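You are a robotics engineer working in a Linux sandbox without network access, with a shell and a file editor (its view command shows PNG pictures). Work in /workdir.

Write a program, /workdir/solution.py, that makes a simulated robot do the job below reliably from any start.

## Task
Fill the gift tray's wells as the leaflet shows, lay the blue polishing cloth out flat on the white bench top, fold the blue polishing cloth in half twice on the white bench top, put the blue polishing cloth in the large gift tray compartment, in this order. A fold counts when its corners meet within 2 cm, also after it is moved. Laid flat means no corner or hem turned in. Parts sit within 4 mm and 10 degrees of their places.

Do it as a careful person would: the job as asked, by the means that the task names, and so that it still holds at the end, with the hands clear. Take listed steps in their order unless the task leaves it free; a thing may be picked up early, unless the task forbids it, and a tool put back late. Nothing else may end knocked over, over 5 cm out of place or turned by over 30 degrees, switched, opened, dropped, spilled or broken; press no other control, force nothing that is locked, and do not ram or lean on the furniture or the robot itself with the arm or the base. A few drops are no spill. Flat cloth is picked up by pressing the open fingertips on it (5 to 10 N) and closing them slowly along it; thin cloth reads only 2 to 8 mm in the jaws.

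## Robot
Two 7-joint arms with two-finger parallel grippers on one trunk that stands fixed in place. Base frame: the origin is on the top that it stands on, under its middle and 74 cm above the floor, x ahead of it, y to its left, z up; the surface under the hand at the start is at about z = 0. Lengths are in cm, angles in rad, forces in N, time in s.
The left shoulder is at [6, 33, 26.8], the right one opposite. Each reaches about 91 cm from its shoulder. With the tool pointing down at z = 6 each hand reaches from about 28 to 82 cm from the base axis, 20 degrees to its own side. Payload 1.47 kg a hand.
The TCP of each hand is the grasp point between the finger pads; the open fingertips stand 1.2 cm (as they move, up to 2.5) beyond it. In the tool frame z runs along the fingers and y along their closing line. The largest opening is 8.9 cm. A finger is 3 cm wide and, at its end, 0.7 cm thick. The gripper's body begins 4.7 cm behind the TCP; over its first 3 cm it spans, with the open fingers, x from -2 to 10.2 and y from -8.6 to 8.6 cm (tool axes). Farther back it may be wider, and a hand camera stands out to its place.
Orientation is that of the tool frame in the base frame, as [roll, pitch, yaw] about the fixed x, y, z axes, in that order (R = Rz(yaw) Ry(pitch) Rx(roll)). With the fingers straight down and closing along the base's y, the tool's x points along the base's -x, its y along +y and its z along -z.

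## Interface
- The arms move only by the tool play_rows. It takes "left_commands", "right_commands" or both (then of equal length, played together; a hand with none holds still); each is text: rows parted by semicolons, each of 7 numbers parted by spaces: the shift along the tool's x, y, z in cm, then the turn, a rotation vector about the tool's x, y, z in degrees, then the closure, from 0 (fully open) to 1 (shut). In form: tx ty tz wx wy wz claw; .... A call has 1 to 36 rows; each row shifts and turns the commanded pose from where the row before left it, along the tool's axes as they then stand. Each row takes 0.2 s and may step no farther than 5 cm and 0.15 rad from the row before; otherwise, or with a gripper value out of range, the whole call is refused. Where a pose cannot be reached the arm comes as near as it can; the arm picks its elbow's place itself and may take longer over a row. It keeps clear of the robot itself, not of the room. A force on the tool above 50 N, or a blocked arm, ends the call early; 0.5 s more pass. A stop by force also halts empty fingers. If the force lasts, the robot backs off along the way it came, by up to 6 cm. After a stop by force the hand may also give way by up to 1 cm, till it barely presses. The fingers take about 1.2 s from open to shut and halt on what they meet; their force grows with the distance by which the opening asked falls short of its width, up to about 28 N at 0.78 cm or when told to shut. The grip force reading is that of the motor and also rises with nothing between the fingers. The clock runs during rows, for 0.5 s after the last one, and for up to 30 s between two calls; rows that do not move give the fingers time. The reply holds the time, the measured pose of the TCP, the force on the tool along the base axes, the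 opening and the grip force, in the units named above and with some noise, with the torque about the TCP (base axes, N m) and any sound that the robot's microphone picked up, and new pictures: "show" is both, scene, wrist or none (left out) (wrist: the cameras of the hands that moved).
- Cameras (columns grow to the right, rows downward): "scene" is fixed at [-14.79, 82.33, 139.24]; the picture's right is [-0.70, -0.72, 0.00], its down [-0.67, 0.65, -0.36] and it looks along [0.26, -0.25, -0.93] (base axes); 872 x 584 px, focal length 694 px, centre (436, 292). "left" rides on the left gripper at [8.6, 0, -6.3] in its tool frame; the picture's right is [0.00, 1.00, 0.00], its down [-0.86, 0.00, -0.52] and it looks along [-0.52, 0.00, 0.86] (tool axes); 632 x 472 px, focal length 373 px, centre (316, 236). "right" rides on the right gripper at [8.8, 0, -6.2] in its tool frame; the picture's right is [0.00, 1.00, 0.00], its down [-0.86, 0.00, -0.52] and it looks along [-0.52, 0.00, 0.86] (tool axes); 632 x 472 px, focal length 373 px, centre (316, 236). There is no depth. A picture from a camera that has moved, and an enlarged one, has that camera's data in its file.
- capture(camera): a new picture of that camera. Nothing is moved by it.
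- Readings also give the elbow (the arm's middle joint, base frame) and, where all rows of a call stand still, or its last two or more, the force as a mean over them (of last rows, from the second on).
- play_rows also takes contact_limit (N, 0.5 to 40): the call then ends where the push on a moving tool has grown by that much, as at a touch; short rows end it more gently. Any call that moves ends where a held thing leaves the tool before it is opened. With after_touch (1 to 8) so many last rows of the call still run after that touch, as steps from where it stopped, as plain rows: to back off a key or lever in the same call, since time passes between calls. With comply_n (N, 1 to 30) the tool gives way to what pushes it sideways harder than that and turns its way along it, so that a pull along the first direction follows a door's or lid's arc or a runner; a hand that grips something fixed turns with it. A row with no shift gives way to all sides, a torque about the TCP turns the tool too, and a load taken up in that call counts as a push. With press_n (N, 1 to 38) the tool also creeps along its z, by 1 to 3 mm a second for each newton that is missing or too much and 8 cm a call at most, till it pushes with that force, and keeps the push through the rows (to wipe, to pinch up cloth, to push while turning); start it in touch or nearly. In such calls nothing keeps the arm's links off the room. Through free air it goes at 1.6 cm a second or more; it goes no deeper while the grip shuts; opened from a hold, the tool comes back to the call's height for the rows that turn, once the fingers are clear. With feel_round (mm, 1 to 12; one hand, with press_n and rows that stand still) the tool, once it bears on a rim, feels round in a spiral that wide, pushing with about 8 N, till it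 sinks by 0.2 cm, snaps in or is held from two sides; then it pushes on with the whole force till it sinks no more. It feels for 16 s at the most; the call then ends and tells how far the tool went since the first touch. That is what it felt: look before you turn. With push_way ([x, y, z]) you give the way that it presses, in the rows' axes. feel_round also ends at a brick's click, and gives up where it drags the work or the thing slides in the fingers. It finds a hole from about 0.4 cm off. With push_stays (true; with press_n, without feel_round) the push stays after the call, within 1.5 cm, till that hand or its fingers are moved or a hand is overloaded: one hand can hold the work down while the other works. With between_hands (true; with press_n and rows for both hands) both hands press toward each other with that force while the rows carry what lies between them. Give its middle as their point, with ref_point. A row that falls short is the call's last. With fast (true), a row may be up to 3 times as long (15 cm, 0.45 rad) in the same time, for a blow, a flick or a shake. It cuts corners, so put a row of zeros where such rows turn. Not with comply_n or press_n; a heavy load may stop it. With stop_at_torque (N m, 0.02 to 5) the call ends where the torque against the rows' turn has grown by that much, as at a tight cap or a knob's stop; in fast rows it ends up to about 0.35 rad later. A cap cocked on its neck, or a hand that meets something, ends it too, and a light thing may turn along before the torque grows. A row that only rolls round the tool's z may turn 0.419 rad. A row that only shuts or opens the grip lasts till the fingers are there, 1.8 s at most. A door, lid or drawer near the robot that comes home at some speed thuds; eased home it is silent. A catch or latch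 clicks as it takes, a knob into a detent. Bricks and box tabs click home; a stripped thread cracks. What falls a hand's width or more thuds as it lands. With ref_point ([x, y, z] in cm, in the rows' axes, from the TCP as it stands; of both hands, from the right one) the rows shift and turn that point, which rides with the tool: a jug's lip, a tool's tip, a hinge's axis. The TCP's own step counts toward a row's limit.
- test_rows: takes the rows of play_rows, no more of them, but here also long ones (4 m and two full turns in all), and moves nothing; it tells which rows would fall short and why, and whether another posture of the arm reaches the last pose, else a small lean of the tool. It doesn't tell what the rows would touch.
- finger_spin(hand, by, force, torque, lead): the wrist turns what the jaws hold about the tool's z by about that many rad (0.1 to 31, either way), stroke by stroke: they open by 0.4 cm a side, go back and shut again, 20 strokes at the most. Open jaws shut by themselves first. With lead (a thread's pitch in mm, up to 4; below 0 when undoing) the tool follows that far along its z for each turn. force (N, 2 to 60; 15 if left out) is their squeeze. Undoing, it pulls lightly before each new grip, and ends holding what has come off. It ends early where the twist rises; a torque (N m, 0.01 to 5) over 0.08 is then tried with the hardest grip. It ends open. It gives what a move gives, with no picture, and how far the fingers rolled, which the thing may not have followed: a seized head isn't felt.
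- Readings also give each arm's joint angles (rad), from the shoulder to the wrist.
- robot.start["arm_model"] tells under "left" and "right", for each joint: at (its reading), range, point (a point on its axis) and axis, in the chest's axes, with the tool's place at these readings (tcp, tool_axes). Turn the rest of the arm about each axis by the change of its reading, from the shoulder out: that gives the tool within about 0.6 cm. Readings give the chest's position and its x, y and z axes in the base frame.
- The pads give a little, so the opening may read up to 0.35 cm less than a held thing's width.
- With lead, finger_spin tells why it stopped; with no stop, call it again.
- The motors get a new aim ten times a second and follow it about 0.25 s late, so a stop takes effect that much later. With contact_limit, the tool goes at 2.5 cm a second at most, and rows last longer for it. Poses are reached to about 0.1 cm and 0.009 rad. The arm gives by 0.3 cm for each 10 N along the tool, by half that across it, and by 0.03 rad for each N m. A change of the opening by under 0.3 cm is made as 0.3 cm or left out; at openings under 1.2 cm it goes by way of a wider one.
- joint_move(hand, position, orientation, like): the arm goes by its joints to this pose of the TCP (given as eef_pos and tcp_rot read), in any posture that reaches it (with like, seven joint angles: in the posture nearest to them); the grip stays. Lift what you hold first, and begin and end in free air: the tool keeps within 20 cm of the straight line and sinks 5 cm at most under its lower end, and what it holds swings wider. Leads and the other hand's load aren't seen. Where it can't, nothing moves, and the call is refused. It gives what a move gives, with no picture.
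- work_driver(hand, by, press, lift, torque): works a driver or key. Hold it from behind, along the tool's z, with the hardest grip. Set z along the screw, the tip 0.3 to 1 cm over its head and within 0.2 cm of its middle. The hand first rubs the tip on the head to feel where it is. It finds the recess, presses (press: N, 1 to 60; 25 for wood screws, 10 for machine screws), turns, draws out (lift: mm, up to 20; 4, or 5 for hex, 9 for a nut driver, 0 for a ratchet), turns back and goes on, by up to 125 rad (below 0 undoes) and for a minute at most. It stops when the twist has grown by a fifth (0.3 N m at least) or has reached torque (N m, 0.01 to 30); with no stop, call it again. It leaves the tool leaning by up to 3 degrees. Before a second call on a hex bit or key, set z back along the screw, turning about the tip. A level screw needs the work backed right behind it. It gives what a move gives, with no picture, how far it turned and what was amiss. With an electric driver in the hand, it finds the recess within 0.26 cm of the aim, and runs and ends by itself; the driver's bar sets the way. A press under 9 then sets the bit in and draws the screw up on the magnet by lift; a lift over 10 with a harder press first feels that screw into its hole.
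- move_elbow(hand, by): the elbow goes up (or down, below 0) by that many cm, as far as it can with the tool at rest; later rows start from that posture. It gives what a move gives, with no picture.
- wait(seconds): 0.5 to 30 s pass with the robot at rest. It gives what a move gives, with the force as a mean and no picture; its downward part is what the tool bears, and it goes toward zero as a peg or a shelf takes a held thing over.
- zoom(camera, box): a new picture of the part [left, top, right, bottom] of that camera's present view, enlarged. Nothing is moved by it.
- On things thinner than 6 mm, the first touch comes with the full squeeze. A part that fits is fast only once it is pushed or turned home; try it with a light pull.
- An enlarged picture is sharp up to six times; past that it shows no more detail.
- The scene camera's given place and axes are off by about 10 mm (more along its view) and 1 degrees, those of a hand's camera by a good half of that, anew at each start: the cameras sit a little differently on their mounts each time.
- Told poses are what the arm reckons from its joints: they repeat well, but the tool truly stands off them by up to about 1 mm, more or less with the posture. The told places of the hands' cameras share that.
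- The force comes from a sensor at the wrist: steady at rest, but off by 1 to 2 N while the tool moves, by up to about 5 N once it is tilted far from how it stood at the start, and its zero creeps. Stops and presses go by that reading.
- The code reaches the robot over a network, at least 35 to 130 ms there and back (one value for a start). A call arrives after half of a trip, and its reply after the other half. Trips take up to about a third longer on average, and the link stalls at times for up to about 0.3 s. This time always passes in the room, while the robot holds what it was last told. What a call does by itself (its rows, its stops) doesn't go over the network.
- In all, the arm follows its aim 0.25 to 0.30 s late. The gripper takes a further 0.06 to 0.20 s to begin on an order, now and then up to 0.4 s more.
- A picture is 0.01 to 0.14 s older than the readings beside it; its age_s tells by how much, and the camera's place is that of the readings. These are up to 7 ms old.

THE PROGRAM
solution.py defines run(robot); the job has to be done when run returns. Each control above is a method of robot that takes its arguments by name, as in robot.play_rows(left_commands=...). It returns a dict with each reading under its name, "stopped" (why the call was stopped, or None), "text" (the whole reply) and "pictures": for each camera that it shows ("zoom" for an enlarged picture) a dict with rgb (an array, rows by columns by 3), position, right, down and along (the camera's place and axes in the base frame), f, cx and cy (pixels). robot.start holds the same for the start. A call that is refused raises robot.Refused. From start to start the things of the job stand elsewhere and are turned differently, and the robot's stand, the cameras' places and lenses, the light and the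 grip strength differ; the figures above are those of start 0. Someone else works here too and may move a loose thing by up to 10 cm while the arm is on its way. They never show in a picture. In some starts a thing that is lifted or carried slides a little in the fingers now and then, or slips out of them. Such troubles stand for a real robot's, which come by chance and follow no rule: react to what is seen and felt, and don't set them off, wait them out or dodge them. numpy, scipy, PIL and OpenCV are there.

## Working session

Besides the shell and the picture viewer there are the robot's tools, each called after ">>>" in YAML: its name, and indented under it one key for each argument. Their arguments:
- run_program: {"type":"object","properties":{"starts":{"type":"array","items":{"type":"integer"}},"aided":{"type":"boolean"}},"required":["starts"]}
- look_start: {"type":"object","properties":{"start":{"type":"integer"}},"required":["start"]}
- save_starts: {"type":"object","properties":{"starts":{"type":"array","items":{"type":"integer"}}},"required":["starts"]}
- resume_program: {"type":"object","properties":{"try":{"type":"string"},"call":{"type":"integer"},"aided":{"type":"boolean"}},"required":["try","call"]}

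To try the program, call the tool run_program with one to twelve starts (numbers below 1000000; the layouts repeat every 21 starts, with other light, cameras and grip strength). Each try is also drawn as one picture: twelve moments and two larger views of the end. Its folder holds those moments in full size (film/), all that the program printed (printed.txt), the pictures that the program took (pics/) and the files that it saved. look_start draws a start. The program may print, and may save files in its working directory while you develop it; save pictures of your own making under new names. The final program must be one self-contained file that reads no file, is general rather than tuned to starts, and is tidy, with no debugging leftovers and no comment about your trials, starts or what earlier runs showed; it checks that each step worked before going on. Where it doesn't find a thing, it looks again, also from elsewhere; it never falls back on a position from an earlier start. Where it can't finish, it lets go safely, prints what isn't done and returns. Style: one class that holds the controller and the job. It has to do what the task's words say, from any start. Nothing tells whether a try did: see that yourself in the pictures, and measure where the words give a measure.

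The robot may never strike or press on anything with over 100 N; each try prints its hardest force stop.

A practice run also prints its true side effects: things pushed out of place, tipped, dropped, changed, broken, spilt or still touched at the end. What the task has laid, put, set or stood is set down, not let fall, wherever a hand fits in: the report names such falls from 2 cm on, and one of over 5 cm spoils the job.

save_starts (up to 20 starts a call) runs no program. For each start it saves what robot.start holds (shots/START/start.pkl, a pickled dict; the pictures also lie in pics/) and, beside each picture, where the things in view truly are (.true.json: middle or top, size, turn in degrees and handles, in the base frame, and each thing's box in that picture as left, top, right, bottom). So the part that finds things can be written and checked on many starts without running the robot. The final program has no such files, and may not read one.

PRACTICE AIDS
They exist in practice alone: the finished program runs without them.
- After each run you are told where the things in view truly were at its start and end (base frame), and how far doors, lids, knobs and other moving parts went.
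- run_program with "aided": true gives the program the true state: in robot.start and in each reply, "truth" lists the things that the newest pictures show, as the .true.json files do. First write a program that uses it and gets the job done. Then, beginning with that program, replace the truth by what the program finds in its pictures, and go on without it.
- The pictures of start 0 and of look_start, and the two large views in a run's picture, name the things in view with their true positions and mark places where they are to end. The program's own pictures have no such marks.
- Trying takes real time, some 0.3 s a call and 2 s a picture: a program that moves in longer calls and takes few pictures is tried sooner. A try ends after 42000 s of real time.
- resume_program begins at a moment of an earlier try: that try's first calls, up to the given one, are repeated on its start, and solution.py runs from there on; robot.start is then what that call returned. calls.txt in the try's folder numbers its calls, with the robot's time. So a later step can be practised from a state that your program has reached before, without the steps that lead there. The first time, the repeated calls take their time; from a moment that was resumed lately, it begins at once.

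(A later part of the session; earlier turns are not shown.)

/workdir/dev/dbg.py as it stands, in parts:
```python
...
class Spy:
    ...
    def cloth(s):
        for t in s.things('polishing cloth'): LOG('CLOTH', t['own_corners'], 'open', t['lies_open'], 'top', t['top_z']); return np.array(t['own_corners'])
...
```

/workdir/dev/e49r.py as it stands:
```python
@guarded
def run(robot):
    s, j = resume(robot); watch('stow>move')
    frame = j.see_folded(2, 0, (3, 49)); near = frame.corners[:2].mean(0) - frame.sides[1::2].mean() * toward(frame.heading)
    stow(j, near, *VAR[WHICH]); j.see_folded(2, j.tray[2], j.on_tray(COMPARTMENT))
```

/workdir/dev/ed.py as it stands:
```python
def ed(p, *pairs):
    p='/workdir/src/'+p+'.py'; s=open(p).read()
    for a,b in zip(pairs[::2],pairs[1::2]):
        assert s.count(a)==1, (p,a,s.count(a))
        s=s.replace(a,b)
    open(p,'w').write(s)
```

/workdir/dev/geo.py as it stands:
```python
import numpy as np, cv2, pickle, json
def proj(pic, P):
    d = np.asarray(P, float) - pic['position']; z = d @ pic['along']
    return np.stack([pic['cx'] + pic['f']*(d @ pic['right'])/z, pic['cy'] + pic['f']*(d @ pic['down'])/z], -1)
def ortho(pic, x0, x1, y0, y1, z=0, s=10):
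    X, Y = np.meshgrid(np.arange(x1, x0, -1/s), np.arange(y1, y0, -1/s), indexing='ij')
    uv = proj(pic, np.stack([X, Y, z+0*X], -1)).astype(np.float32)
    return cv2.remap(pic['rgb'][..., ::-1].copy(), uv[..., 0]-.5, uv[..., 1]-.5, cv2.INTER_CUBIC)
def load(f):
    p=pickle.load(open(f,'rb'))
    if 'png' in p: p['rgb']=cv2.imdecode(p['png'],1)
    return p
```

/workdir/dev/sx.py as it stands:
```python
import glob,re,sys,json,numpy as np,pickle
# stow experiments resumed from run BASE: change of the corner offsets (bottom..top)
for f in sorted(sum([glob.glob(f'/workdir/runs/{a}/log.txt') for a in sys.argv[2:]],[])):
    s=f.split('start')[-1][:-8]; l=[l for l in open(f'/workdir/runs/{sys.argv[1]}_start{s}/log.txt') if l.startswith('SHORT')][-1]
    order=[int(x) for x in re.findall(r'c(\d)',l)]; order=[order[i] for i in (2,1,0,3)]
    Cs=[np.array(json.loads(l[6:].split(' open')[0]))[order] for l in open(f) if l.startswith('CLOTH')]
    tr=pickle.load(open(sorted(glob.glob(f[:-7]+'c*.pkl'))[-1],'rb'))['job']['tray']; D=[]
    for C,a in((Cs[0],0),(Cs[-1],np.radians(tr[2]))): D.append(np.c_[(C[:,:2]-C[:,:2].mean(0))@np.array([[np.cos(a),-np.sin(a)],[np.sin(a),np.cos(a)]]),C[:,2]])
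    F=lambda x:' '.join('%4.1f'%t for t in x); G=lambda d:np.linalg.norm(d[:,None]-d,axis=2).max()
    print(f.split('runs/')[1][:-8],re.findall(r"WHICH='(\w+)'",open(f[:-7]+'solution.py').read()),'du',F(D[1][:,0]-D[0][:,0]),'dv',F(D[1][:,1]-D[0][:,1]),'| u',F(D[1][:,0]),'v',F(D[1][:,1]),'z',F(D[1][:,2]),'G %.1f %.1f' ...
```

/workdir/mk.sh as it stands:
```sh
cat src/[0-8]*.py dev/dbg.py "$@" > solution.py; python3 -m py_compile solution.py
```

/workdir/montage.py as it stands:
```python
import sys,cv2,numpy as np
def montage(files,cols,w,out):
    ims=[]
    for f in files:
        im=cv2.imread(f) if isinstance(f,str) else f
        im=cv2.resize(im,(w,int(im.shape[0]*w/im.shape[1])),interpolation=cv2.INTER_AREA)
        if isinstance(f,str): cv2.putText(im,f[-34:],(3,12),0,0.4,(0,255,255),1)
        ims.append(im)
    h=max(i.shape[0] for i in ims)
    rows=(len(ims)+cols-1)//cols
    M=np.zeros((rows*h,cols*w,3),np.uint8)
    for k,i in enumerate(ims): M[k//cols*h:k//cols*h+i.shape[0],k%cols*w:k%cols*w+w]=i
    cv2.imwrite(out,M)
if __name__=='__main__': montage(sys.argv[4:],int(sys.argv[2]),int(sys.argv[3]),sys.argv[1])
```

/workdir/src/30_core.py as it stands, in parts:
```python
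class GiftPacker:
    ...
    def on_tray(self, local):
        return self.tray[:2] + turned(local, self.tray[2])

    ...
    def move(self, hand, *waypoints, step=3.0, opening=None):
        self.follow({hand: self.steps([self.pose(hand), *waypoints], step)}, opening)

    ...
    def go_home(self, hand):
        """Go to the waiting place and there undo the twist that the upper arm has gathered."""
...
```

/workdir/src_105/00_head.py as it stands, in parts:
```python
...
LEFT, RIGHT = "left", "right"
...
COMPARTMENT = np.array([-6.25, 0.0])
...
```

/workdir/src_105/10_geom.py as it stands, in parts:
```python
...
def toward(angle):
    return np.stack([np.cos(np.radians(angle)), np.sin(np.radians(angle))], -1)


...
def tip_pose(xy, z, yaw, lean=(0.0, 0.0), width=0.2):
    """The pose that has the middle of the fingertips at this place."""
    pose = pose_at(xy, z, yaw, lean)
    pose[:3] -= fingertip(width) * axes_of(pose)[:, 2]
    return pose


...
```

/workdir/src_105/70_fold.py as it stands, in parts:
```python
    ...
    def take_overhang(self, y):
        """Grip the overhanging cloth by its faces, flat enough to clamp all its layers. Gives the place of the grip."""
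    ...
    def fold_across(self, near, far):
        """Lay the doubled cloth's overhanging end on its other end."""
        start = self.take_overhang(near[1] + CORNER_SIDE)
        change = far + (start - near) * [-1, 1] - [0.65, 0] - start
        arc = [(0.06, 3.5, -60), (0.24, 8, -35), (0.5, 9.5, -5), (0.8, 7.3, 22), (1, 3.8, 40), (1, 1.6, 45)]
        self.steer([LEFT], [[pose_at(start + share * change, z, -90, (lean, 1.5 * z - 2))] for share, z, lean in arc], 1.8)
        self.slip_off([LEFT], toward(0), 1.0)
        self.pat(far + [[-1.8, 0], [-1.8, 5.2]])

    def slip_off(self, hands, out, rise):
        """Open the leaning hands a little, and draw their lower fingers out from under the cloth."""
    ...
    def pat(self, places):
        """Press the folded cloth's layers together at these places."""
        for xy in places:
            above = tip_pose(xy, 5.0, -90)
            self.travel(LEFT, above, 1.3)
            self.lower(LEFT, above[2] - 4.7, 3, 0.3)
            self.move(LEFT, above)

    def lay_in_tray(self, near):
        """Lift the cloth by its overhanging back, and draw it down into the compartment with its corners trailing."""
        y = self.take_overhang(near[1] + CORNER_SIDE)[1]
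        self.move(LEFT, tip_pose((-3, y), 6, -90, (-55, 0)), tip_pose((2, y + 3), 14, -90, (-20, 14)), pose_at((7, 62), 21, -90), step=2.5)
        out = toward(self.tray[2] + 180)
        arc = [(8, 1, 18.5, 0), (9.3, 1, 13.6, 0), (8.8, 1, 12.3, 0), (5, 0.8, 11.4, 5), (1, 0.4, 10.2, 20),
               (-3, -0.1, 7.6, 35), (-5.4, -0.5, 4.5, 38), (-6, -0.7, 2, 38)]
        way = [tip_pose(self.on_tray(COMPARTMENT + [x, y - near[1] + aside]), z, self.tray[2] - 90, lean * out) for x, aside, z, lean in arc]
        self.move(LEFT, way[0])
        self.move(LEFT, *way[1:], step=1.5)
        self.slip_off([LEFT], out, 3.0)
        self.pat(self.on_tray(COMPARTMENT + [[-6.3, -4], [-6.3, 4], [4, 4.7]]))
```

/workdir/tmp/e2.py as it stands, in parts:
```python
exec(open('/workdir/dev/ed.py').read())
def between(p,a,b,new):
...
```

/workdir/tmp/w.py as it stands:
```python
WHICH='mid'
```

>>> resume_program:
  try: "105_start85"
  call: 368
  aided: true

```text
start 85: the program ran to its end; ended at 772 s after 36 calls; force stops 0; side effects: none; picture: runs/109_start85/film.png
truly, at the start (base frame, cm): gift tray middle [14.2, 76.0, 1.1], turned -89.0 degrees; napkin ring middle [31.1, 48.4, 1.4], turned -72.0 degrees; thimble middle [28.2, 27.5, 1.4], turned -91.0 degrees; napkin ring middle [28.0, 58.0, 1.4], turned -84.0 degrees; pill pot middle [35.2, 41.5, 1.6], turned -100.0 degrees; polish phial middle [37.7, 49.7, 2.6], turned -80.0 degrees; brooch mount middle [18.0, 93.5, 1.3], turned -98.0 degrees; blue polishing cloth middle [19.5, 44.7, 1.6], its own corners [[13.7, 49.4, 0.1], [9.6, 43.4, 1.0], [29.2, 41.0, 0.1], [22.7, 53.4, 0.1]], 26% lying open; white bench top top [29.6, 19.2, 0.0], turned -90.0 degrees; large gift tray compartment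 top [8.0, 75.9, 0.4], turned -89.0 degrees; yellow t-shirt middle [19.9, -7.1, 3.2], its own corners (two of the hem, then the upper outer ends) [[12.0, -7.5, 0.1], [19.2, -6.7, 0.1], [24.8, -16.9, 0.1], [14.4, 0.6, 0.1]], the middle of its top edge [28.3, -9.3, 0.5], 20% lying open
truly, at the end (base frame, cm): gift tray middle [14.3, 76.0, 1.1], turned -89.0 degrees; napkin ring middle [20.8, 82.6, 1.9], turned -74.0 degrees; thimble middle [20.8, 76.2, 1.9], turned -31.0 degrees; napkin ring middle [21.0, 69.7, 1.9], turned -102.0 degrees; pill pot middle [26.9, 82.6, 2.1], turned 170.0 degrees; polish phial middle [27.0, 76.2, 3.1], turned -77.0 degrees; brooch mount middle [27.0, 69.8, 1.8], turned -89.0 degrees; blue polishing cloth middle [7.1, 76.2, 0.8], its own corners [[14.4, 82.6, 0.6], [13.3, 82.0, 0.6], [13.6, 83.4, 1.3], [13.9, 83.1, 1.1]], 26% lying open; white bench top top [29.6, 19.2, 0.0], turned -90.0 degrees; large gift tray compartment top [8.0, 75.9, 0.4], turned -89.0 degrees; yellow t-shirt middle [19.9, -7.1, 3.2], its own corners (two of the hem, then the upper outer ends) [[12.0, -7.5, 0.1], [19.2, -6.7, 0.1], [24.8, -16.9, 0.1], [14.4, 0.6, 0.1]], the middle of its top edge [28.3, -9.3, 0.5], 20% lying open; leaflet middle [52.3, 75.8, 13.3], turned -93.0 degrees
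```

>>> resume_program:
  try: "105_start81"
  call: 335
  aided: true

```text
start 81: the program ran to its end; ended at 717 s after 36 calls; force stops 0; side effects: none; picture: runs/110_start81/film.png
truly, at the start (base frame, cm): gift tray middle [14.7, 68.6, 1.1], turned -81.0 degrees; napkin ring middle [48.5, 38.5, 1.4], turned -78.0 degrees; thimble middle [37.7, 27.0, 1.4], turned -66.0 degrees; napkin ring middle [36.2, 68.7, 1.4], turned -73.0 degrees; pill pot middle [38.9, 44.3, 1.6], turned -122.0 degrees; polish phial middle [30.5, 49.9, 2.6], turned -78.0 degrees; brooch mount middle [13.7, 90.0, 1.3], turned -102.0 degrees; blue polishing cloth middle [19.5, 44.7, 1.6], its own corners [[13.7, 49.4, 0.1], [9.6, 43.4, 1.0], [29.2, 41.0, 0.1], [22.7, 53.4, 0.1]], 26% lying open; white bench top top [29.6, 19.2, 0.0], turned -90.0 degrees; large gift tray compartment top [8.5, 67.6, 0.4], turned -81.0 degrees; yellow t-shirt middle [19.9, -7.1, 3.2], its own corners (two of the hem, then the upper outer ends) [[12.0, -7.5, 0.1], [19.2, -6.7, 0.1], [24.8, -16.9, 0.1], [14.4, 0.6, 0.1]], the middle of its top edge [28.3, -9.3, 0.5], 20% lying open
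truly, at the end (base frame, cm): gift tray middle [14.7, 68.6, 1.1], turned -81.0 degrees; napkin ring middle [22.2, 63.3, 1.9], turned -77.0 degrees; thimble middle [21.2, 69.6, 1.9], turned -66.0 degrees; napkin ring middle [20.3, 75.9, 1.9], turned -103.0 degrees; pill pot middle [26.3, 76.8, 2.1], turned 179.0 degrees; polish phial middle [27.3, 70.6, 3.1], turned -64.0 degrees; brooch mount middle [28.2, 64.2, 1.8], turned -81.0 degrees; blue polishing cloth middle [7.9, 67.9, 0.8], its own corners [[14.2, 75.3, 0.6], [13.7, 75.0, 0.6], [13.4, 76.2, 1.3], [13.4, 75.9, 1.1]], 27% lying open; white bench top top [29.6, 19.2, 0.0], turned -90.0 degrees; large gift tray compartment top [8.5, 67.6, 0.4], turned -81.0 degrees; yellow t-shirt middle [19.9, -7.1, 3.2], its own corners (two of the hem, then the upper outer ends) [[12.0, -7.5, 0.1], [19.2, -6.7, 0.1], [24.8, -16.9, 0.1], [14.4, 0.6, 0.1]], the middle of its top edge [28.3, -9.3, 0.5], 20% lying open; leaflet middle [50.6, 73.0, 13.3], turned -89.0 degrees
```

```bash
cd /workdir; python3 dev/sx.py 105 '10[6-9]_*' '110_*'; python3 - <<'E'
exec(open('/workdir/dev/off.py').read())
montage([load(f'/workdir/runs/{r}/c{n:03d}.pkl')['rgb'][...,::-1].copy() for r in ('107_start85','108_start85','109_start85') for n in (14,16,18)],3,420,'/workdir/tmp/a.png')
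E
```

```text
106_start81 ['flat'] du  0.1  0.2  0.2 -0.5 dv -0.3 -0.2 -0.0  0.5 | u -0.2  0.2 -0.0 -0.0 v -0.2 -0.0  0.0  0.1 z  0.6  0.6  1.2  1.7 G 1.4 1.1
107_start85 ['flat'] du  0.4  0.5  0.1 -1.0 dv -0.7  0.2 -0.1  0.7 | u -0.3  0.8 -0.3 -0.3 v -0.7 -0.4  0.5  0.7 z  0.6  0.6  1.3  1.4 G 1.5 1.7
108_start85 ['late'] du -1.3  0.6  1.0 -0.3 dv -0.0  0.0 -0.5  0.5 | u -1.9  1.0  0.6  0.4 v -0.1 -0.5  0.1  0.5 z  0.6  0.6  1.1  1.2 G 1.5 2.9
109_start85 ['mid'] du  0.2  0.3  0.5 -0.9 dv -0.7  0.3 -0.3  0.7 | u -0.5  0.6  0.1 -0.2 v -0.8 -0.2  0.3  0.6 z  0.6  0.6  1.1  1.3 G 1.5 1.6
110_start81 ['mid'] du  0.2  0.5  0.0 -0.7 dv -0.7 -0.5  0.3  1.0 | u -0.1  0.5 -0.2 -0.2 v -0.6 -0.4  0.3  0.6 z  0.6  0.6  1.1  1.3 G 1.4 1.4
```

View /workdir/tmp/a.png

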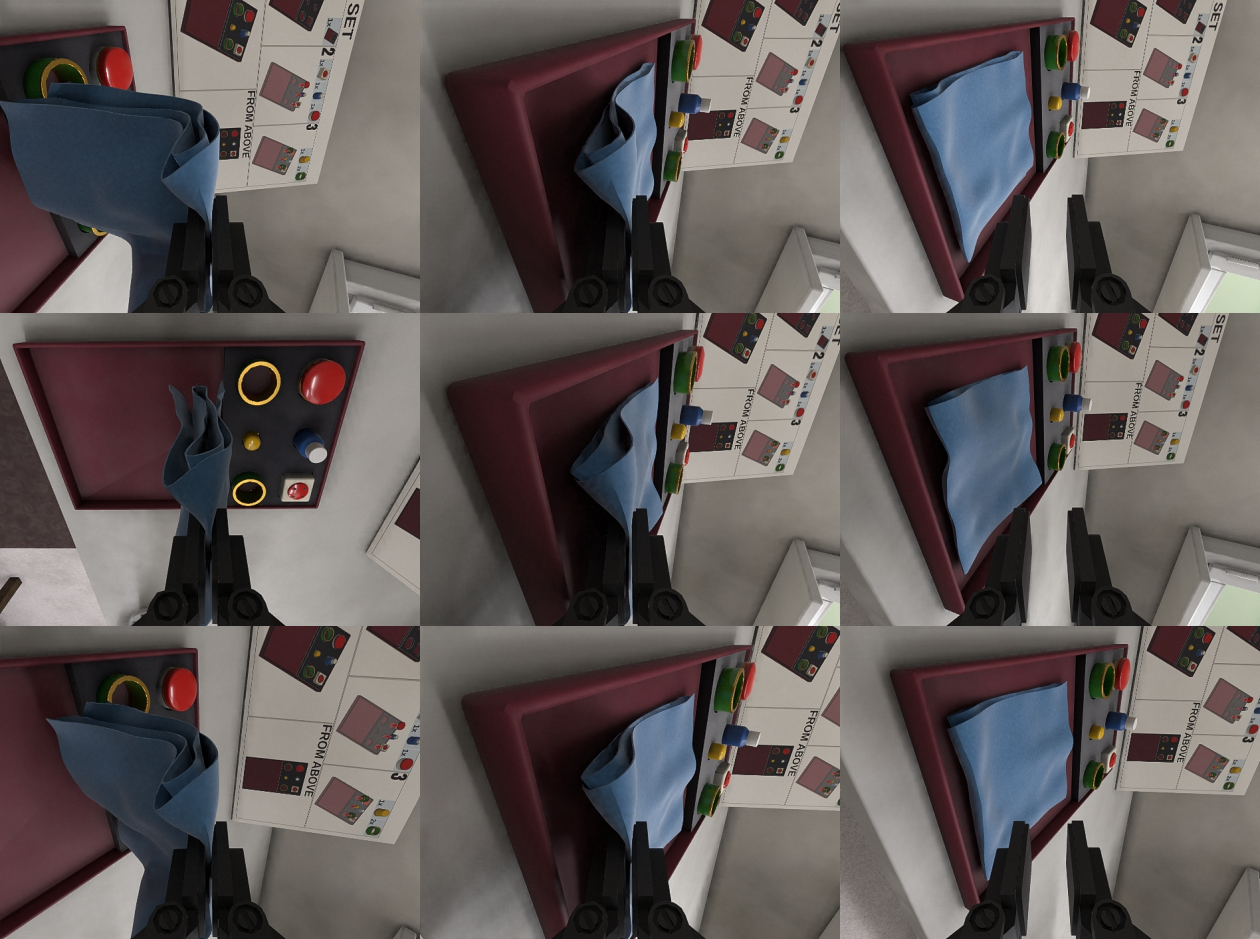

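```bash
cd /workdir && cat > dev/e49.py <<'E'
def stow(j, near, arc, lift, side=2.3, roll=0):
    y = j.take_overhang(near[1] + side)[1]
    j.move(LEFT, *[tip_pose((x, y + dy), z, -90 + roll, lean) for x, dy, z, lean in lift], step=2.5)
    out = toward(j.tray[2] + 180)
    way = [tip_pose(j.on_tray(COMPARTMENT + [x, y - near[1] + aside]), z, j.tray[2] - 90 + roll * min(1, (z - 3) / 6), lean * out) for x, aside, z, lean in arc]
    j.move(LEFT, way[0])
    j.move(LEFT, *way[1:], step=1.5)
    j.slip_off([LEFT], out, 3.0 if arc[-1][3] < 50 else 1.6)
    j.robot.capture(camera=LEFT); j.robot.cloth()
    j.pat(j.on_tray(COMPARTMENT + [[-6.3, -4], [-6.3, 4], [4, 4.7]]))
FLAT = ([(8, 0, 16, 70), (8.5, 0, 12.5, 70), (5, 0, 11, 70), (1, 0, 9, 70), (-3, 0, 6, 70), (-5.6, 0, 3.2, 70)],
          [(-3, 0, 6, (-72, 0)), (2, 1, 12, (-70, 0)), (6, 6, 16, (-70, 0))])
VAR = {'flat': FLAT, 'side': (*FLAT, 4.6), 'roll': (*FLAT, 2.3, -20)}
E
echo "WHICH='side'" > tmp/w.py; sh mk.sh dev/state.py dev/e49.py dev/e49r.py tmp/w.py
```

```text
(no output)
```

>>> resume_program:
  try: "105_start85"
  call: 368
  aided: true

```text
start 85: the program ran to its end; ended at 795 s after 48 calls; force stops 0; side effects: none; picture: runs/111_start85/film.png
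truly, at the start (base frame, cm): gift tray middle [14.2, 76.0, 1.1], turned -89.0 degrees; napkin ring middle [31.1, 48.4, 1.4], turned -72.0 degrees; thimble middle [28.2, 27.5, 1.4], turned -91.0 degrees; napkin ring middle [28.0, 58.0, 1.4], turned -84.0 degrees; pill pot middle [35.2, 41.5, 1.6], turned -100.0 degrees; polish phial middle [37.7, 49.7, 2.6], turned -80.0 degrees; brooch mount middle [18.0, 93.5, 1.3], turned -98.0 degrees; blue polishing cloth middle [19.5, 44.7, 1.6], its own corners [[13.7, 49.4, 0.1], [9.6, 43.4, 1.0], [29.2, 41.0, 0.1], [22.7, 53.4, 0.1]], 26% lying open; white bench top top [29.6, 19.2, 0.0], turned -90.0 degrees; large gift tray compartment top [8.0, 75.9, 0.4], turned -89.0 degrees; yellow t-shirt middle [19.9, -7.1, 3.2], its own corners (two of the hem, then the upper outer ends) [[12.0, -7.5, 0.1], [19.2, -6.7, 0.1], [24.8, -16.9, 0.1], [14.4, 0.6, 0.1]], the middle of its top edge [28.3, -9.3, 0.5], 20% lying open
truly, at the end (base frame, cm): gift tray middle [14.3, 76.0, 1.1], turned -89.0 degrees; napkin ring middle [20.8, 82.6, 1.9], turned -74.0 degrees; thimble middle [20.8, 76.2, 1.9], turned -31.0 degrees; napkin ring middle [21.0, 69.7, 1.9], turned -102.0 degrees; pill pot middle [26.9, 82.6, 2.1], turned 170.0 degrees; polish phial middle [27.0, 76.2, 3.1], turned -77.0 degrees; brooch mount middle [27.0, 69.8, 1.8], turned -89.0 degrees; blue polishing cloth middle [8.0, 77.6, 1.5], its own corners [[14.6, 83.1, 0.6], [13.5, 83.3, 0.6], [13.7, 83.8, 1.3], [13.4, 83.8, 1.3]], 21% lying open; white bench top top [29.6, 19.2, 0.0], turned -90.0 degrees; large gift tray compartment top [8.0, 75.9, 0.4], turned -89.0 degrees; yellow t-shirt middle [19.9, -7.1, 3.2], its own corners (two of the hem, then the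 upper outer ends) [[12.0, -7.5, 0.1], [19.2, -6.7, 0.1], [24.8, -16.9, 0.1], [14.4, 0.6, 0.1]], the middle of its top edge [28.3, -9.3, 0.5], 20% lying open; leaflet middle [52.3, 75.8, 13.3], turned -93.0 degrees
FAIL RuntimeError("the cloth isn't folded neatly")
```

>>> resume_program:
  try: "105_start81"
  call: 335
  aided: true

```text
start 81: the program ran to its end; ended at 710 s after 36 calls; force stops 0; side effects: none; picture: runs/112_start81/film.png
truly, at the start (base frame, cm): gift tray middle [14.7, 68.6, 1.1], turned -81.0 degrees; napkin ring middle [48.5, 38.5, 1.4], turned -78.0 degrees; thimble middle [37.7, 27.0, 1.4], turned -66.0 degrees; napkin ring middle [36.2, 68.7, 1.4], turned -73.0 degrees; pill pot middle [38.9, 44.3, 1.6], turned -122.0 degrees; polish phial middle [30.5, 49.9, 2.6], turned -78.0 degrees; brooch mount middle [13.7, 90.0, 1.3], turned -102.0 degrees; blue polishing cloth middle [19.5, 44.7, 1.6], its own corners [[13.7, 49.4, 0.1], [9.6, 43.4, 1.0], [29.2, 41.0, 0.1], [22.7, 53.4, 0.1]], 26% lying open; white bench top top [29.6, 19.2, 0.0], turned -90.0 degrees; large gift tray compartment top [8.5, 67.6, 0.4], turned -81.0 degrees; yellow t-shirt middle [19.9, -7.1, 3.2], its own corners (two of the hem, then the upper outer ends) [[12.0, -7.5, 0.1], [19.2, -6.7, 0.1], [24.8, -16.9, 0.1], [14.4, 0.6, 0.1]], the middle of its top edge [28.3, -9.3, 0.5], 20% lying open
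truly, at the end (base frame, cm): gift tray middle [14.7, 68.6, 1.1], turned -81.0 degrees; napkin ring middle [22.2, 63.3, 1.9], turned -77.0 degrees; thimble middle [21.2, 69.6, 1.9], turned -66.0 degrees; napkin ring middle [20.3, 75.9, 1.9], turned -103.0 degrees; pill pot middle [26.3, 76.8, 2.1], turned 179.0 degrees; polish phial middle [27.3, 70.6, 3.1], turned -64.0 degrees; brooch mount middle [28.2, 64.2, 1.8], turned -81.0 degrees; blue polishing cloth middle [7.9, 70.3, 1.4], its own corners [[13.0, 75.3, 0.6], [12.9, 75.0, 0.6], [11.8, 77.9, 2.3], [11.5, 77.6, 1.4]], 21% lying open; white bench top top [29.6, 19.2, 0.0], turned -90.0 degrees; large gift tray compartment top [8.5, 67.6, 0.4], turned -81.0 degrees; yellow t-shirt middle [19.9, -7.1, 3.2], its own corners (two of the hem, then the upper outer ends) [[12.0, -7.5, 0.1], [19.2, -6.7, 0.1], [24.8, -16.9, 0.1], [14.4, 0.6, 0.1]], the middle of its top edge [28.3, -9.3, 0.5], 20% lying open; leaflet middle [50.6, 73.0, 13.3], turned -89.0 degrees
FAIL RuntimeError("the cloth isn't folded neatly")
```

```bash
cd /workdir && echo "WHICH='roll'" > tmp/w.py; sh mk.sh dev/state.py dev/e49.py dev/e49r.py tmp/w.py
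```

```text
(no output)
```

>>> resume_program:
  try: "105_start85"
  call: 368
  aided: true

```text
start 85: the program ran to its end; ended at 768 s after 36 calls; force stops 0; side effects: none; picture: runs/113_start85/film.png
truly, at the start (base frame, cm): gift tray middle [14.2, 76.0, 1.1], turned -89.0 degrees; napkin ring middle [31.1, 48.4, 1.4], turned -72.0 degrees; thimble middle [28.2, 27.5, 1.4], turned -91.0 degrees; napkin ring middle [28.0, 58.0, 1.4], turned -84.0 degrees; pill pot middle [35.2, 41.5, 1.6], turned -100.0 degrees; polish phial middle [37.7, 49.7, 2.6], turned -80.0 degrees; brooch mount middle [18.0, 93.5, 1.3], turned -98.0 degrees; blue polishing cloth middle [19.5, 44.7, 1.6], its own corners [[13.7, 49.4, 0.1], [9.6, 43.4, 1.0], [29.2, 41.0, 0.1], [22.7, 53.4, 0.1]], 26% lying open; white bench top top [29.6, 19.2, 0.0], turned -90.0 degrees; large gift tray compartment top [8.0, 75.9, 0.4], turned -89.0 degrees; yellow t-shirt middle [19.9, -7.1, 3.2], its own corners (two of the hem, then the upper outer ends) [[12.0, -7.5, 0.1], [19.2, -6.7, 0.1], [24.8, -16.9, 0.1], [14.4, 0.6, 0.1]], the middle of its top edge [28.3, -9.3, 0.5], 20% lying open
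truly, at the end (base frame, cm): gift tray middle [14.3, 76.0, 1.1], turned -89.0 degrees; napkin ring middle [20.8, 82.6, 1.9], turned -74.0 degrees; thimble middle [20.8, 76.2, 1.9], turned -31.0 degrees; napkin ring middle [21.0, 69.7, 1.9], turned -102.0 degrees; pill pot middle [26.9, 82.6, 2.1], turned 170.0 degrees; polish phial middle [27.0, 76.2, 3.1], turned -77.0 degrees; brooch mount middle [27.0, 69.8, 1.8], turned -89.0 degrees; blue polishing cloth middle [6.9, 76.2, 0.8], its own corners [[13.7, 83.2, 0.6], [12.7, 83.1, 0.6], [13.0, 83.6, 1.5], [13.2, 83.4, 1.3]], 26% lying open; white bench top top [29.6, 19.2, 0.0], turned -90.0 degrees; large gift tray compartment top [8.0, 75.9, 0.4], turned -89.0 degrees; yellow t-shirt middle [19.9, -7.1, 3.2], its own corners (two of the hem, then the upper outer ends) [[12.0, -7.5, 0.1], [19.2, -6.7, 0.1], [24.8, -16.9, 0.1], [14.4, 0.6, 0.1]], the middle of its top edge [28.3, -9.3, 0.5], 20% lying open; leaflet middle [52.3, 75.8, 13.3], turned -93.0 degrees
```

>>> resume_program:
  try: "105_start81"
  call: 335
  aided: true

```text
start 81: the program ran to its end; ended at 715 s after 36 calls; force stops 0; side effects: none; picture: runs/114_start81/film.png
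truly, at the start (base frame, cm): gift tray middle [14.7, 68.6, 1.1], turned -81.0 degrees; napkin ring middle [48.5, 38.5, 1.4], turned -78.0 degrees; thimble middle [37.7, 27.0, 1.4], turned -66.0 degrees; napkin ring middle [36.2, 68.7, 1.4], turned -73.0 degrees; pill pot middle [38.9, 44.3, 1.6], turned -122.0 degrees; polish phial middle [30.5, 49.9, 2.6], turned -78.0 degrees; brooch mount middle [13.7, 90.0, 1.3], turned -102.0 degrees; blue polishing cloth middle [19.5, 44.7, 1.6], its own corners [[13.7, 49.4, 0.1], [9.6, 43.4, 1.0], [29.2, 41.0, 0.1], [22.7, 53.4, 0.1]], 26% lying open; white bench top top [29.6, 19.2, 0.0], turned -90.0 degrees; large gift tray compartment top [8.5, 67.6, 0.4], turned -81.0 degrees; yellow t-shirt middle [19.9, -7.1, 3.2], its own corners (two of the hem, then the upper outer ends) [[12.0, -7.5, 0.1], [19.2, -6.7, 0.1], [24.8, -16.9, 0.1], [14.4, 0.6, 0.1]], the middle of its top edge [28.3, -9.3, 0.5], 20% lying open
truly, at the end (base frame, cm): gift tray middle [14.7, 68.6, 1.1], turned -81.0 degrees; napkin ring middle [22.2, 63.3, 1.9], turned -77.0 degrees; thimble middle [21.2, 69.6, 1.9], turned -66.0 degrees; napkin ring middle [20.3, 75.9, 1.9], turned -103.0 degrees; pill pot middle [26.3, 76.8, 2.1], turned 179.0 degrees; polish phial middle [27.3, 70.6, 3.1], turned -64.0 degrees; brooch mount middle [28.2, 64.2, 1.8], turned -81.0 degrees; blue polishing cloth middle [7.8, 68.6, 1.1], its own corners [[13.2, 76.6, 0.6], [12.8, 75.8, 0.6], [12.9, 76.4, 1.6], [13.0, 76.0, 1.4]], 25% lying open; white bench top top [29.6, 19.2, 0.0], turned -90.0 degrees; large gift tray compartment top [8.5, 67.6, 0.4], turned -81.0 degrees; yellow t-shirt middle [19.9, -7.1, 3.2], its own corners (two of the hem, then the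 upper outer ends) [[12.0, -7.5, 0.1], [19.2, -6.7, 0.1], [24.8, -16.9, 0.1], [14.4, 0.6, 0.1]], the middle of its top edge [28.3, -9.3, 0.5], 20% lying open; leaflet middle [50.6, 73.0, 13.3], turned -89.0 degrees
```

```bash
cd /workdir; python3 dev/sx.py 105 '10[6-9]_*' '11?_*'; grep -h FRAME runs/11[1-4]_*/log.txt
```

```text
106_start81 ['flat'] du  0.1  0.2  0.2 -0.5 dv -0.3 -0.2 -0.0  0.5 | u -0.2  0.2 -0.0 -0.0 v -0.2 -0.0  0.0  0.1 z  0.6  0.6  1.2  1.7 G 1.4 1.1
107_start85 ['flat'] du  0.4  0.5  0.1 -1.0 dv -0.7  0.2 -0.1  0.7 | u -0.3  0.8 -0.3 -0.3 v -0.7 -0.4  0.5  0.7 z  0.6  0.6  1.3  1.4 G 1.5 1.7
108_start85 ['late'] du -1.3  0.6  1.0 -0.3 dv -0.0  0.0 -0.5  0.5 | u -1.9  1.0  0.6  0.4 v -0.1 -0.5  0.1  0.5 z  0.6  0.6  1.1  1.2 G 1.5 2.9
109_start85 ['mid'] du  0.2  0.3  0.5 -0.9 dv -0.7  0.3 -0.3  0.7 | u -0.5  0.6  0.1 -0.2 v -0.8 -0.2  0.3  0.6 z  0.6  0.6  1.1  1.3 G 1.5 1.6
110_start81 ['mid'] du  0.2  0.5  0.0 -0.7 dv -0.7 -0.5  0.3  1.0 | u -0.1  0.5 -0.2 -0.2 v -0.6 -0.4  0.3  0.6 z  0.6  0.6  1.1  1.3 G 1.4 1.4
111_start85 ['side'] du  0.4  0.5 -0.0 -0.8 dv -0.2  0.1 -0.3  0.3 | u -0.3  0.8 -0.4 -0.1 v -0.2 -0.4  0.3  0.3 z  0.6  0.6  1.3  1.3 G 1.5 1.6
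112_start81 ['side'] du  0.6  0.5 -0.4 -0.7 dv -1.7 -1.4  1.2  1.9 | u  0.4  0.5 -0.6 -0.3 v -1.5 -1.2  1.3  1.5 z  0.6  0.6  1.4  2.3 G 1.4 3.5
113_start85 ['roll'] du  0.2  0.2  0.4 -0.9 dv -0.2  0.4 -0.5  0.3 | u -0.5  0.5  0.1 -0.1 v -0.2 -0.1  0.1  0.3 z  0.6  0.6  1.3  1.5 G 1.5 1.2
114_start81 ['roll'] du -0.0  0.3  0.2 -0.5 dv -0.5  0.2 -0.3  0.6 | u -0.2  0.3 -0.0 -0.0 v -0.4  0.4 -0.2  0.2 z  0.6  0.6  1.4  1.6 G 1.4 1.2
FRAME area 0.26 mid [ 0.12 50.22] h 1 sides [15.09 14.64 14.24 14.65] skew 0.2 stray 1.0 blunt [0.99 0.7  0.13 0.35]
FRAME area 0.22 mid [ 7.34 77.23] h -9 sides [16.1  16.37  8.41 15.56] skew 4.1 stray 1.9 blunt [1.04 1.92 0.97 0.41]
FRAME area 0.26 mid [ 0.14 47.83] h 1 sides [14.31 14.5  14.68 14.7 ] skew 0.1 stray 0.6 blunt [0.6  0.12 0.11 0.49]
FRAME area 0.21 mid [ 7.64 69.96] h 25 sides [10.55 13.6  13.97 15.5 ] skew 2.0 stray 1.4 blunt [0.19 0.25 0.78 1.39]
FRAME area 0.26 mid [ 0.09 50.21] h 0 sides [14.99 14.7  14.32 14.48] skew 0.0 stray 0.9 blunt [0.88 0.69 0.12 0.31]
FRAME area 0.27 mid [ 6.6  75.75] h 2 sides [14.74 14.86 14.71 15.82] skew 1.1 stray 0.8 blunt [0.46 0.26 0.05 0.77]
FRAME area 0.26 mid [ 0.14 47.83] h 1 sides [14.31 14.5  14.68 14.7 ] skew 0.1 stray 0.6 blunt [0.6  0.12 0.11 0.49]
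FRAME area 0.25 mid [ 7.58 68.09] h 15 sides [13.22 14.2  14.49 15.62] skew 0.4 stray 0.7 blunt [0.14 0.09 0.12 0.69]
```

```bash
cd /workdir && python3 - <<'E'
exec(open('/workdir/dev/off.py').read())
ims=[]
for r in ('111_start85','112_start81','114_start81','106_start81'):
    fs=sorted(glob.glob(f'/workdir/runs/{r}/c*.pkl'))
    ims+=[load(f)['rgb'][...,::-1].copy() for f in (fs[-7],fs[-5],fs[-1])]
montage(ims,3,400,'/workdir/tmp/a.png')
E
grep "overhang>grip" runs/111_start85/log.txt | cut -c1-220
```

```text
#9 [25s t=720] stow>take_overhang>grip l [ -7.57  54.58   0.57 -90.05 -77.5    0.06] z=0.57 F=[-2.9 -0.2 -0.4] M=[ 10. -15.   0.] w=1.08,g=21.4 q3,7=-2.3,-0.8
#10 [29s t=721] stow>take_overhang>grip l [ -7.57  54.58   0.57 -90.05 -77.5    0.06] z=0.57 F=[-2.8 -0.3 -0.2] M=[ 10. -12.  -1.] w=1.08,g=21.8 q3,7=-2.3,-0.8
#11 [32s t=723] stow>take_overhang>grip l [ -7.47  54.56   0.67 -90.2  -78.01   0.11] z=0.67 F=[ 0.1  0.2 -0.3] M=[  8. -22.   7.] w=6.0,g=0.2 q3,7=-2.3,-0.8
#15 [45s t=731] stow>take_overhang>grip l [ -7.63  53.55   0.31 -90.2  -78.7    0.11] z=0.31 F=[-2.7 -1.  12.7] M=[ 15. -55.   3.] w=0.76,g=13.3 q3,7=-2.3,-0.8
#16 [50s t=732] stow>take_overhang>grip l [ -7.63  53.55   0.31 -90.2  -78.7    0.11] z=0.31 F=[-2.8 -1.2 12.7] M=[ 14. -55.   4.] w=0.76,g=13.0 q3,7=-2.3,-0.8
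#17 [62s t=735] stow>take_overhang>grip l [ -7.68  53.58   0.55 -90.46 -79.39   0.23] z=0.55 F=[-0.3  0.4 -0.8] M=[  9. -32.   2.] w=6.0,g=0.1 q3,7=-2.3,-0.8
#21 [94s t=748] stow>take_overhang>grip l [ -7.58  55.5    1.27 -89.91 -78.01  -0.28] z=1.27 F=[-0.1  0.6 -0.6] M=[  8. -27.   2.] w=0.32,g=8.1 q3,7=-2.3,-0.8
#22 [97s t=749] stow>take_overhang>grip l [ -7.58  55.5    1.27 -89.91 -78.01  -0.28] z=1.27 F=[ 0.1  0.5 -0.4] M=[  8. -22.   3.] w=0.32,g=9.2 q3,7=-2.3,-0.8
```

View /workdir/tmp/a.png

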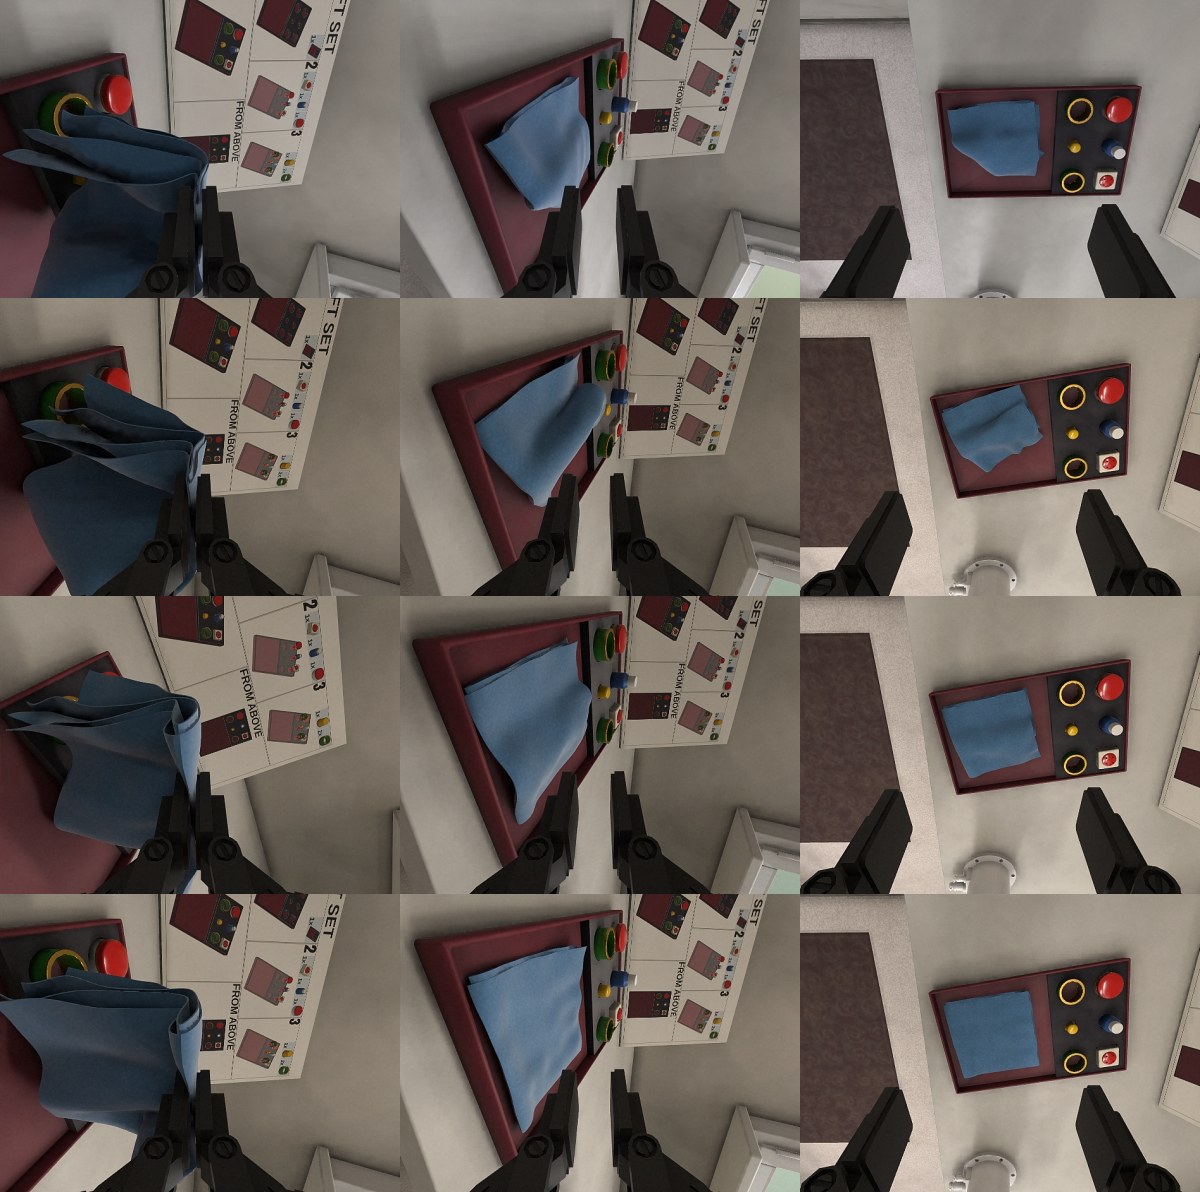

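```bash
cd /workdir && cat >> dev/e49.py <<'E'
VAR['mroll'] = (*FLAT, 1.0, -18); VAR['middle'] = (*FLAT, 1.0, 0)
E
echo "WHICH='mroll'" > tmp/w.py; sh mk.sh dev/state.py dev/e49.py dev/e49r.py tmp/w.py
```

```text
(no output)
```

>>> resume_program:
  try: "105_start85"
  call: 368
  aided: true

```text
start 85: the program ran to its end; ended at 768 s after 36 calls; force stops 0; side effects: none; picture: runs/115_start85/film.png
truly, at the start (base frame, cm): gift tray middle [14.2, 76.0, 1.1], turned -89.0 degrees; napkin ring middle [31.1, 48.4, 1.4], turned -72.0 degrees; thimble middle [28.2, 27.5, 1.4], turned -91.0 degrees; napkin ring middle [28.0, 58.0, 1.4], turned -84.0 degrees; pill pot middle [35.2, 41.5, 1.6], turned -100.0 degrees; polish phial middle [37.7, 49.7, 2.6], turned -80.0 degrees; brooch mount middle [18.0, 93.5, 1.3], turned -98.0 degrees; blue polishing cloth middle [19.5, 44.7, 1.6], its own corners [[13.7, 49.4, 0.1], [9.6, 43.4, 1.0], [29.2, 41.0, 0.1], [22.7, 53.4, 0.1]], 26% lying open; white bench top top [29.6, 19.2, 0.0], turned -90.0 degrees; large gift tray compartment top [8.0, 75.9, 0.4], turned -89.0 degrees; yellow t-shirt middle [19.9, -7.1, 3.2], its own corners (two of the hem, then the upper outer ends) [[12.0, -7.5, 0.1], [19.2, -6.7, 0.1], [24.8, -16.9, 0.1], [14.4, 0.6, 0.1]], the middle of its top edge [28.3, -9.3, 0.5], 20% lying open
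truly, at the end (base frame, cm): gift tray middle [14.3, 76.0, 1.1], turned -89.0 degrees; napkin ring middle [20.8, 82.6, 1.9], turned -74.0 degrees; thimble middle [20.8, 76.2, 1.9], turned -31.0 degrees; napkin ring middle [21.0, 69.7, 1.9], turned -102.0 degrees; pill pot middle [26.9, 82.6, 2.1], turned 170.0 degrees; polish phial middle [27.0, 76.2, 3.1], turned -77.0 degrees; brooch mount middle [27.0, 69.8, 1.8], turned -89.0 degrees; blue polishing cloth middle [7.0, 76.1, 0.9], its own corners [[13.7, 83.2, 0.6], [12.5, 83.0, 0.6], [13.4, 83.3, 1.3], [13.6, 82.8, 1.2]], 26% lying open; white bench top top [29.6, 19.2, 0.0], turned -90.0 degrees; large gift tray compartment top [8.0, 75.9, 0.4], turned -89.0 degrees; yellow t-shirt middle [19.9, -7.1, 3.2], its own corners (two of the hem, then the upper outer ends) [[12.0, -7.5, 0.1], [19.2, -6.7, 0.1], [24.8, -16.9, 0.1], [14.4, 0.6, 0.1]], the middle of its top edge [28.3, -9.3, 0.5], 20% lying open; leaflet middle [52.3, 75.8, 13.3], turned -93.0 degrees
```

>>> resume_program:
  try: "105_start81"
  call: 335
  aided: true

```text
start 81: the program ran to its end; ended at 712 s after 36 calls; force stops 0; side effects: none; picture: runs/116_start81/film.png
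truly, at the start (base frame, cm): gift tray middle [14.7, 68.6, 1.1], turned -81.0 degrees; napkin ring middle [48.5, 38.5, 1.4], turned -78.0 degrees; thimble middle [37.7, 27.0, 1.4], turned -66.0 degrees; napkin ring middle [36.2, 68.7, 1.4], turned -73.0 degrees; pill pot middle [38.9, 44.3, 1.6], turned -122.0 degrees; polish phial middle [30.5, 49.9, 2.6], turned -78.0 degrees; brooch mount middle [13.7, 90.0, 1.3], turned -102.0 degrees; blue polishing cloth middle [19.5, 44.7, 1.6], its own corners [[13.7, 49.4, 0.1], [9.6, 43.4, 1.0], [29.2, 41.0, 0.1], [22.7, 53.4, 0.1]], 26% lying open; white bench top top [29.6, 19.2, 0.0], turned -90.0 degrees; large gift tray compartment top [8.5, 67.6, 0.4], turned -81.0 degrees; yellow t-shirt middle [19.9, -7.1, 3.2], its own corners (two of the hem, then the upper outer ends) [[12.0, -7.5, 0.1], [19.2, -6.7, 0.1], [24.8, -16.9, 0.1], [14.4, 0.6, 0.1]], the middle of its top edge [28.3, -9.3, 0.5], 20% lying open
truly, at the end (base frame, cm): gift tray middle [14.7, 68.6, 1.1], turned -81.0 degrees; napkin ring middle [22.2, 63.3, 1.9], turned -77.0 degrees; thimble middle [21.2, 69.6, 1.9], turned -66.0 degrees; napkin ring middle [20.3, 75.9, 1.9], turned -103.0 degrees; pill pot middle [26.3, 76.8, 2.1], turned 179.0 degrees; polish phial middle [27.3, 70.6, 3.1], turned -64.0 degrees; brooch mount middle [28.2, 64.2, 1.8], turned -81.0 degrees; blue polishing cloth middle [8.0, 68.3, 1.3], its own corners [[13.9, 75.7, 0.6], [13.9, 74.0, 0.6], [13.7, 75.8, 1.5], [14.1, 75.1, 1.2]], 25% lying open; white bench top top [29.6, 19.2, 0.0], turned -90.0 degrees; large gift tray compartment top [8.5, 67.6, 0.4], turned -81.0 degrees; yellow t-shirt middle [19.9, -7.1, 3.2], its own corners (two of the hem, then the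 upper outer ends) [[12.0, -7.5, 0.1], [19.2, -6.7, 0.1], [24.8, -16.9, 0.1], [14.4, 0.6, 0.1]], the middle of its top edge [28.3, -9.3, 0.5], 20% lying open; leaflet middle [50.6, 73.0, 13.3], turned -89.0 degrees
```

```bash
cd /workdir; python3 dev/sx.py 105 '11[5-9]_*'; grep -h FRAME runs/11[5-9]_*/log.txt
```

```text
115_start85 ['mroll'] du -0.1  0.1  0.7 -0.6 dv -0.0  0.6 -0.9  0.2 | u -0.8  0.4  0.3  0.1 v -0.1  0.1 -0.3  0.2 z  0.6  0.6  1.2  1.3 G 1.5 1.3
116_start81 ['mroll'] du  0.0  0.1  0.4 -0.6 dv -1.3  0.4 -0.1  1.0 | u -0.2  0.1  0.2 -0.1 v -1.1  0.5 -0.1  0.7 z  0.6  0.6  1.2  1.5 G 1.4 2.0
FRAME area 0.26 mid [ 0.12 50.22] h 1 sides [15.09 14.64 14.24 14.65] skew 0.2 stray 1.0 blunt [0.99 0.7  0.13 0.35]
FRAME area 0.27 mid [ 6.76 75.65] h -0 sides [15.05 15.08 14.3  14.83] skew 0.2 stray 0.5 blunt [0.49 0.19 0.12 0.29]
FRAME area 0.26 mid [ 0.14 47.83] h 1 sides [14.31 14.5  14.68 14.7 ] skew 0.1 stray 0.6 blunt [0.6  0.12 0.11 0.49]
FRAME area 0.25 mid [ 7.88 67.91] h 10 sides [12.96 14.6  14.52 15.11] skew 0.2 stray 0.5 blunt [0.31 0.09 0.51 0.53]
```

```bash
cd /workdir && python3 - <<'E'
exec(open('dev/ed.py').read())
s=open('src/70_fold.py').read()
old=s[s.index('        self.move(LEFT, tip_pose((-3, y), 6, -90, (-55, 0))'):s.index('        self.pat(self.on_tray(COMPARTMENT + [[-6.3')]
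ed('70_fold', old, '''        self.move(LEFT, *(tip_pose((x, y + aside), z, -98, (-70, 0)) for x, aside, z in [(-3, 0, 6), (2, 1, 12), (6, 6, 16)]), step=2.5)
        out = toward(self.tray[2] + 180)
        arc = [(8, 16, -98), (8.5, 12.5, -98), (5, 11, -98), (1, 9, -98), (-3, 6, -94), (-5.6, 3.2, -90)]
        way = [tip_pose(self.on_tray(COMPARTMENT + [x, y - near[1]]), z, self.tray[2] + yaw, 70 * out) for x, z, yaw in arc]
        self.move(LEFT, way[0])
        self.move(LEFT, *way[1:], step=1.5)
        self.slip_off([LEFT], out, 1.6)
        self.go_home(LEFT)
''', '''"""Lift the cloth by its overhanging back, and draw it down into the compartment with its corners trailing."""''',
'''"""Lift the cloth by its overhanging back, and draw it down into the compartment with its corners trailing.

        The fingers stay nearly level, so that the layers droop on each other and don't fan out.
        """''', '- [0.65, 0] - start', '- [0.35, 0.4] - start')
E
cat dev/sl.py; python3 dev/sl.py 2>&1 | cut -c1-220 | tail -40
```

```text
import glob, re, pickle, sys
n=0
for d in sorted(glob.glob('runs/*_start*')):
    try: L=open(d+'/log.txt').read().split('\n')
    except: continue
    if not any('fill_wells' in l or 'pick_up' in l for l in L): continue
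    n+=1
    for i,l in enumerate(L):
        if 'left the tool' in l and re.search('pick_up|deliver', L[i-1]):
            call=int(L[i-1].split()[0][1:])
            w=[re.search(r'w=([\d.]+)',x) for x in L[max(0,i-8):i-1]]; w=[x.group(1) for x in w if x]
            fs=[f for f in sorted(glob.glob(d+'/c*.pkl')) if int(f.split('/c')[-1][:-4])>call][:6]
            seen={}
            for f in fs:
                for t in pickle.load(open(f,'rb'))['truth'] or []: seen[t['name']]=t
            m=re.search(r' l \[ *([-\d.]+) +([-\d.]+) +([-\d.]+)',L[i-1]); x,y,z=map(float,m.groups())
            print(d[5:],call,L[i-1].split()[3][-22:],(x,y,z),w[-1:])
print(n)
050_start0 142 fill_wells>g>pick_up (22.69, 62.86, 8.99) ['4.0']
050_start8 205 fill_wells>g>pick_up (25.55, 54.97, 8.96) ['3.92']
050_start9 141 fill_wells>g>pick_up (31.2, 49.93, 8.99) ['4.0']
051_start9 172 ll_wells>deliver>carry (37.16, 64.78, 8.28) ['3.8']
059_start13 185 fill_wells>pick_up (29.22, 57.98, 8.2) ['3.93']
061_start0 149 ll_wells>deliver>carry (35.53, 47.98, 8.27) ['3.97']
062_start14 81 ll_wells>deliver>carry (30.4, 31.63, 9.03) ['3.96']
062_start4 149 fill_wells>pick_up (31.45, 54.01, 8.2) ['3.81']
063_start0 82 ll_wells>deliver>carry (29.81, 37.23, 14.01) ['4.0']
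078_start11 127 ll_wells>deliver>carry (21.44, 76.02, 8.21) ['3.8']
081_start38 126 ork>fill_wells>pick_up (45.69, 46.08, 8.2) ['3.8']
091_start43 38 ll_wells>deliver>carry (18.15, 92.98, 8.3) ['3.19']
091_start50 160 ork>fill_wells>pick_up (25.58, 54.96, 8.24) ['3.92']
096_start60 151 ll_wells>deliver>carry (44.21, 42.13, 13.95) ['4.02']
100_start66 162 ll_wells>deliver>carry (31.35, 67.37, 8.25) ['3.84']
101_start64 82 ll_wells>deliver>carry (34.54, 44.35, 14.0) ['4.0']
101_start70 160 ll_wells>deliver>carry (25.44, 78.36, 8.45) ['1.67']
102_start1 80 ll_wells>deliver>carry (29.89, 65.57, 8.28) ['2.56']
102_start14 159 fill_wells>pick_up (36.23, 49.41, 8.13) ['3.96']
103_start6 105 ll_wells>deliver>carry (33.0, 39.1, 8.31) ['1.76']
103_start6 142 fill_wells>pick_up (36.88, 52.78, 8.23) ['3.92']
104_start1 81 fill_wells>pick_up (35.3, 41.59, 8.23) ['4.0']
104_start10 147 fill_wells>pick_up (33.15, 41.22, 8.15) ['3.96']
104_start11 41 fill_wells>pick_up (17.42, 97.21, 5.54) ['4.75']
104_start4 82 ll_wells>deliver>carry (44.07, 34.41, 8.69) ['3.97']
104_start4 98 ll_wells>deliver>carry (34.02, 45.5, 10.48) ['3.97']
105_start75 37 ll_wells>deliver>carry (23.48, 76.51, 8.3) ['3.59']
105_start75 171 ll_wells>deliver>carry (45.93, 39.64, 8.22) ['3.44']
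105_start78 97 ork>fill_wells>pick_up (12.04, 70.26, 8.62) ['4.0']
105_start78 174 ll_wells>deliver>carry (33.35, 53.09, 8.23) ['3.84']
105_start83 103 ork>fill_wells>pick_up (30.48, 31.23, 8.31) ['1.76']
105_start84 83 ll_wells>deliver>carry (31.4, 54.37, 10.4) ['3.99']
180
```

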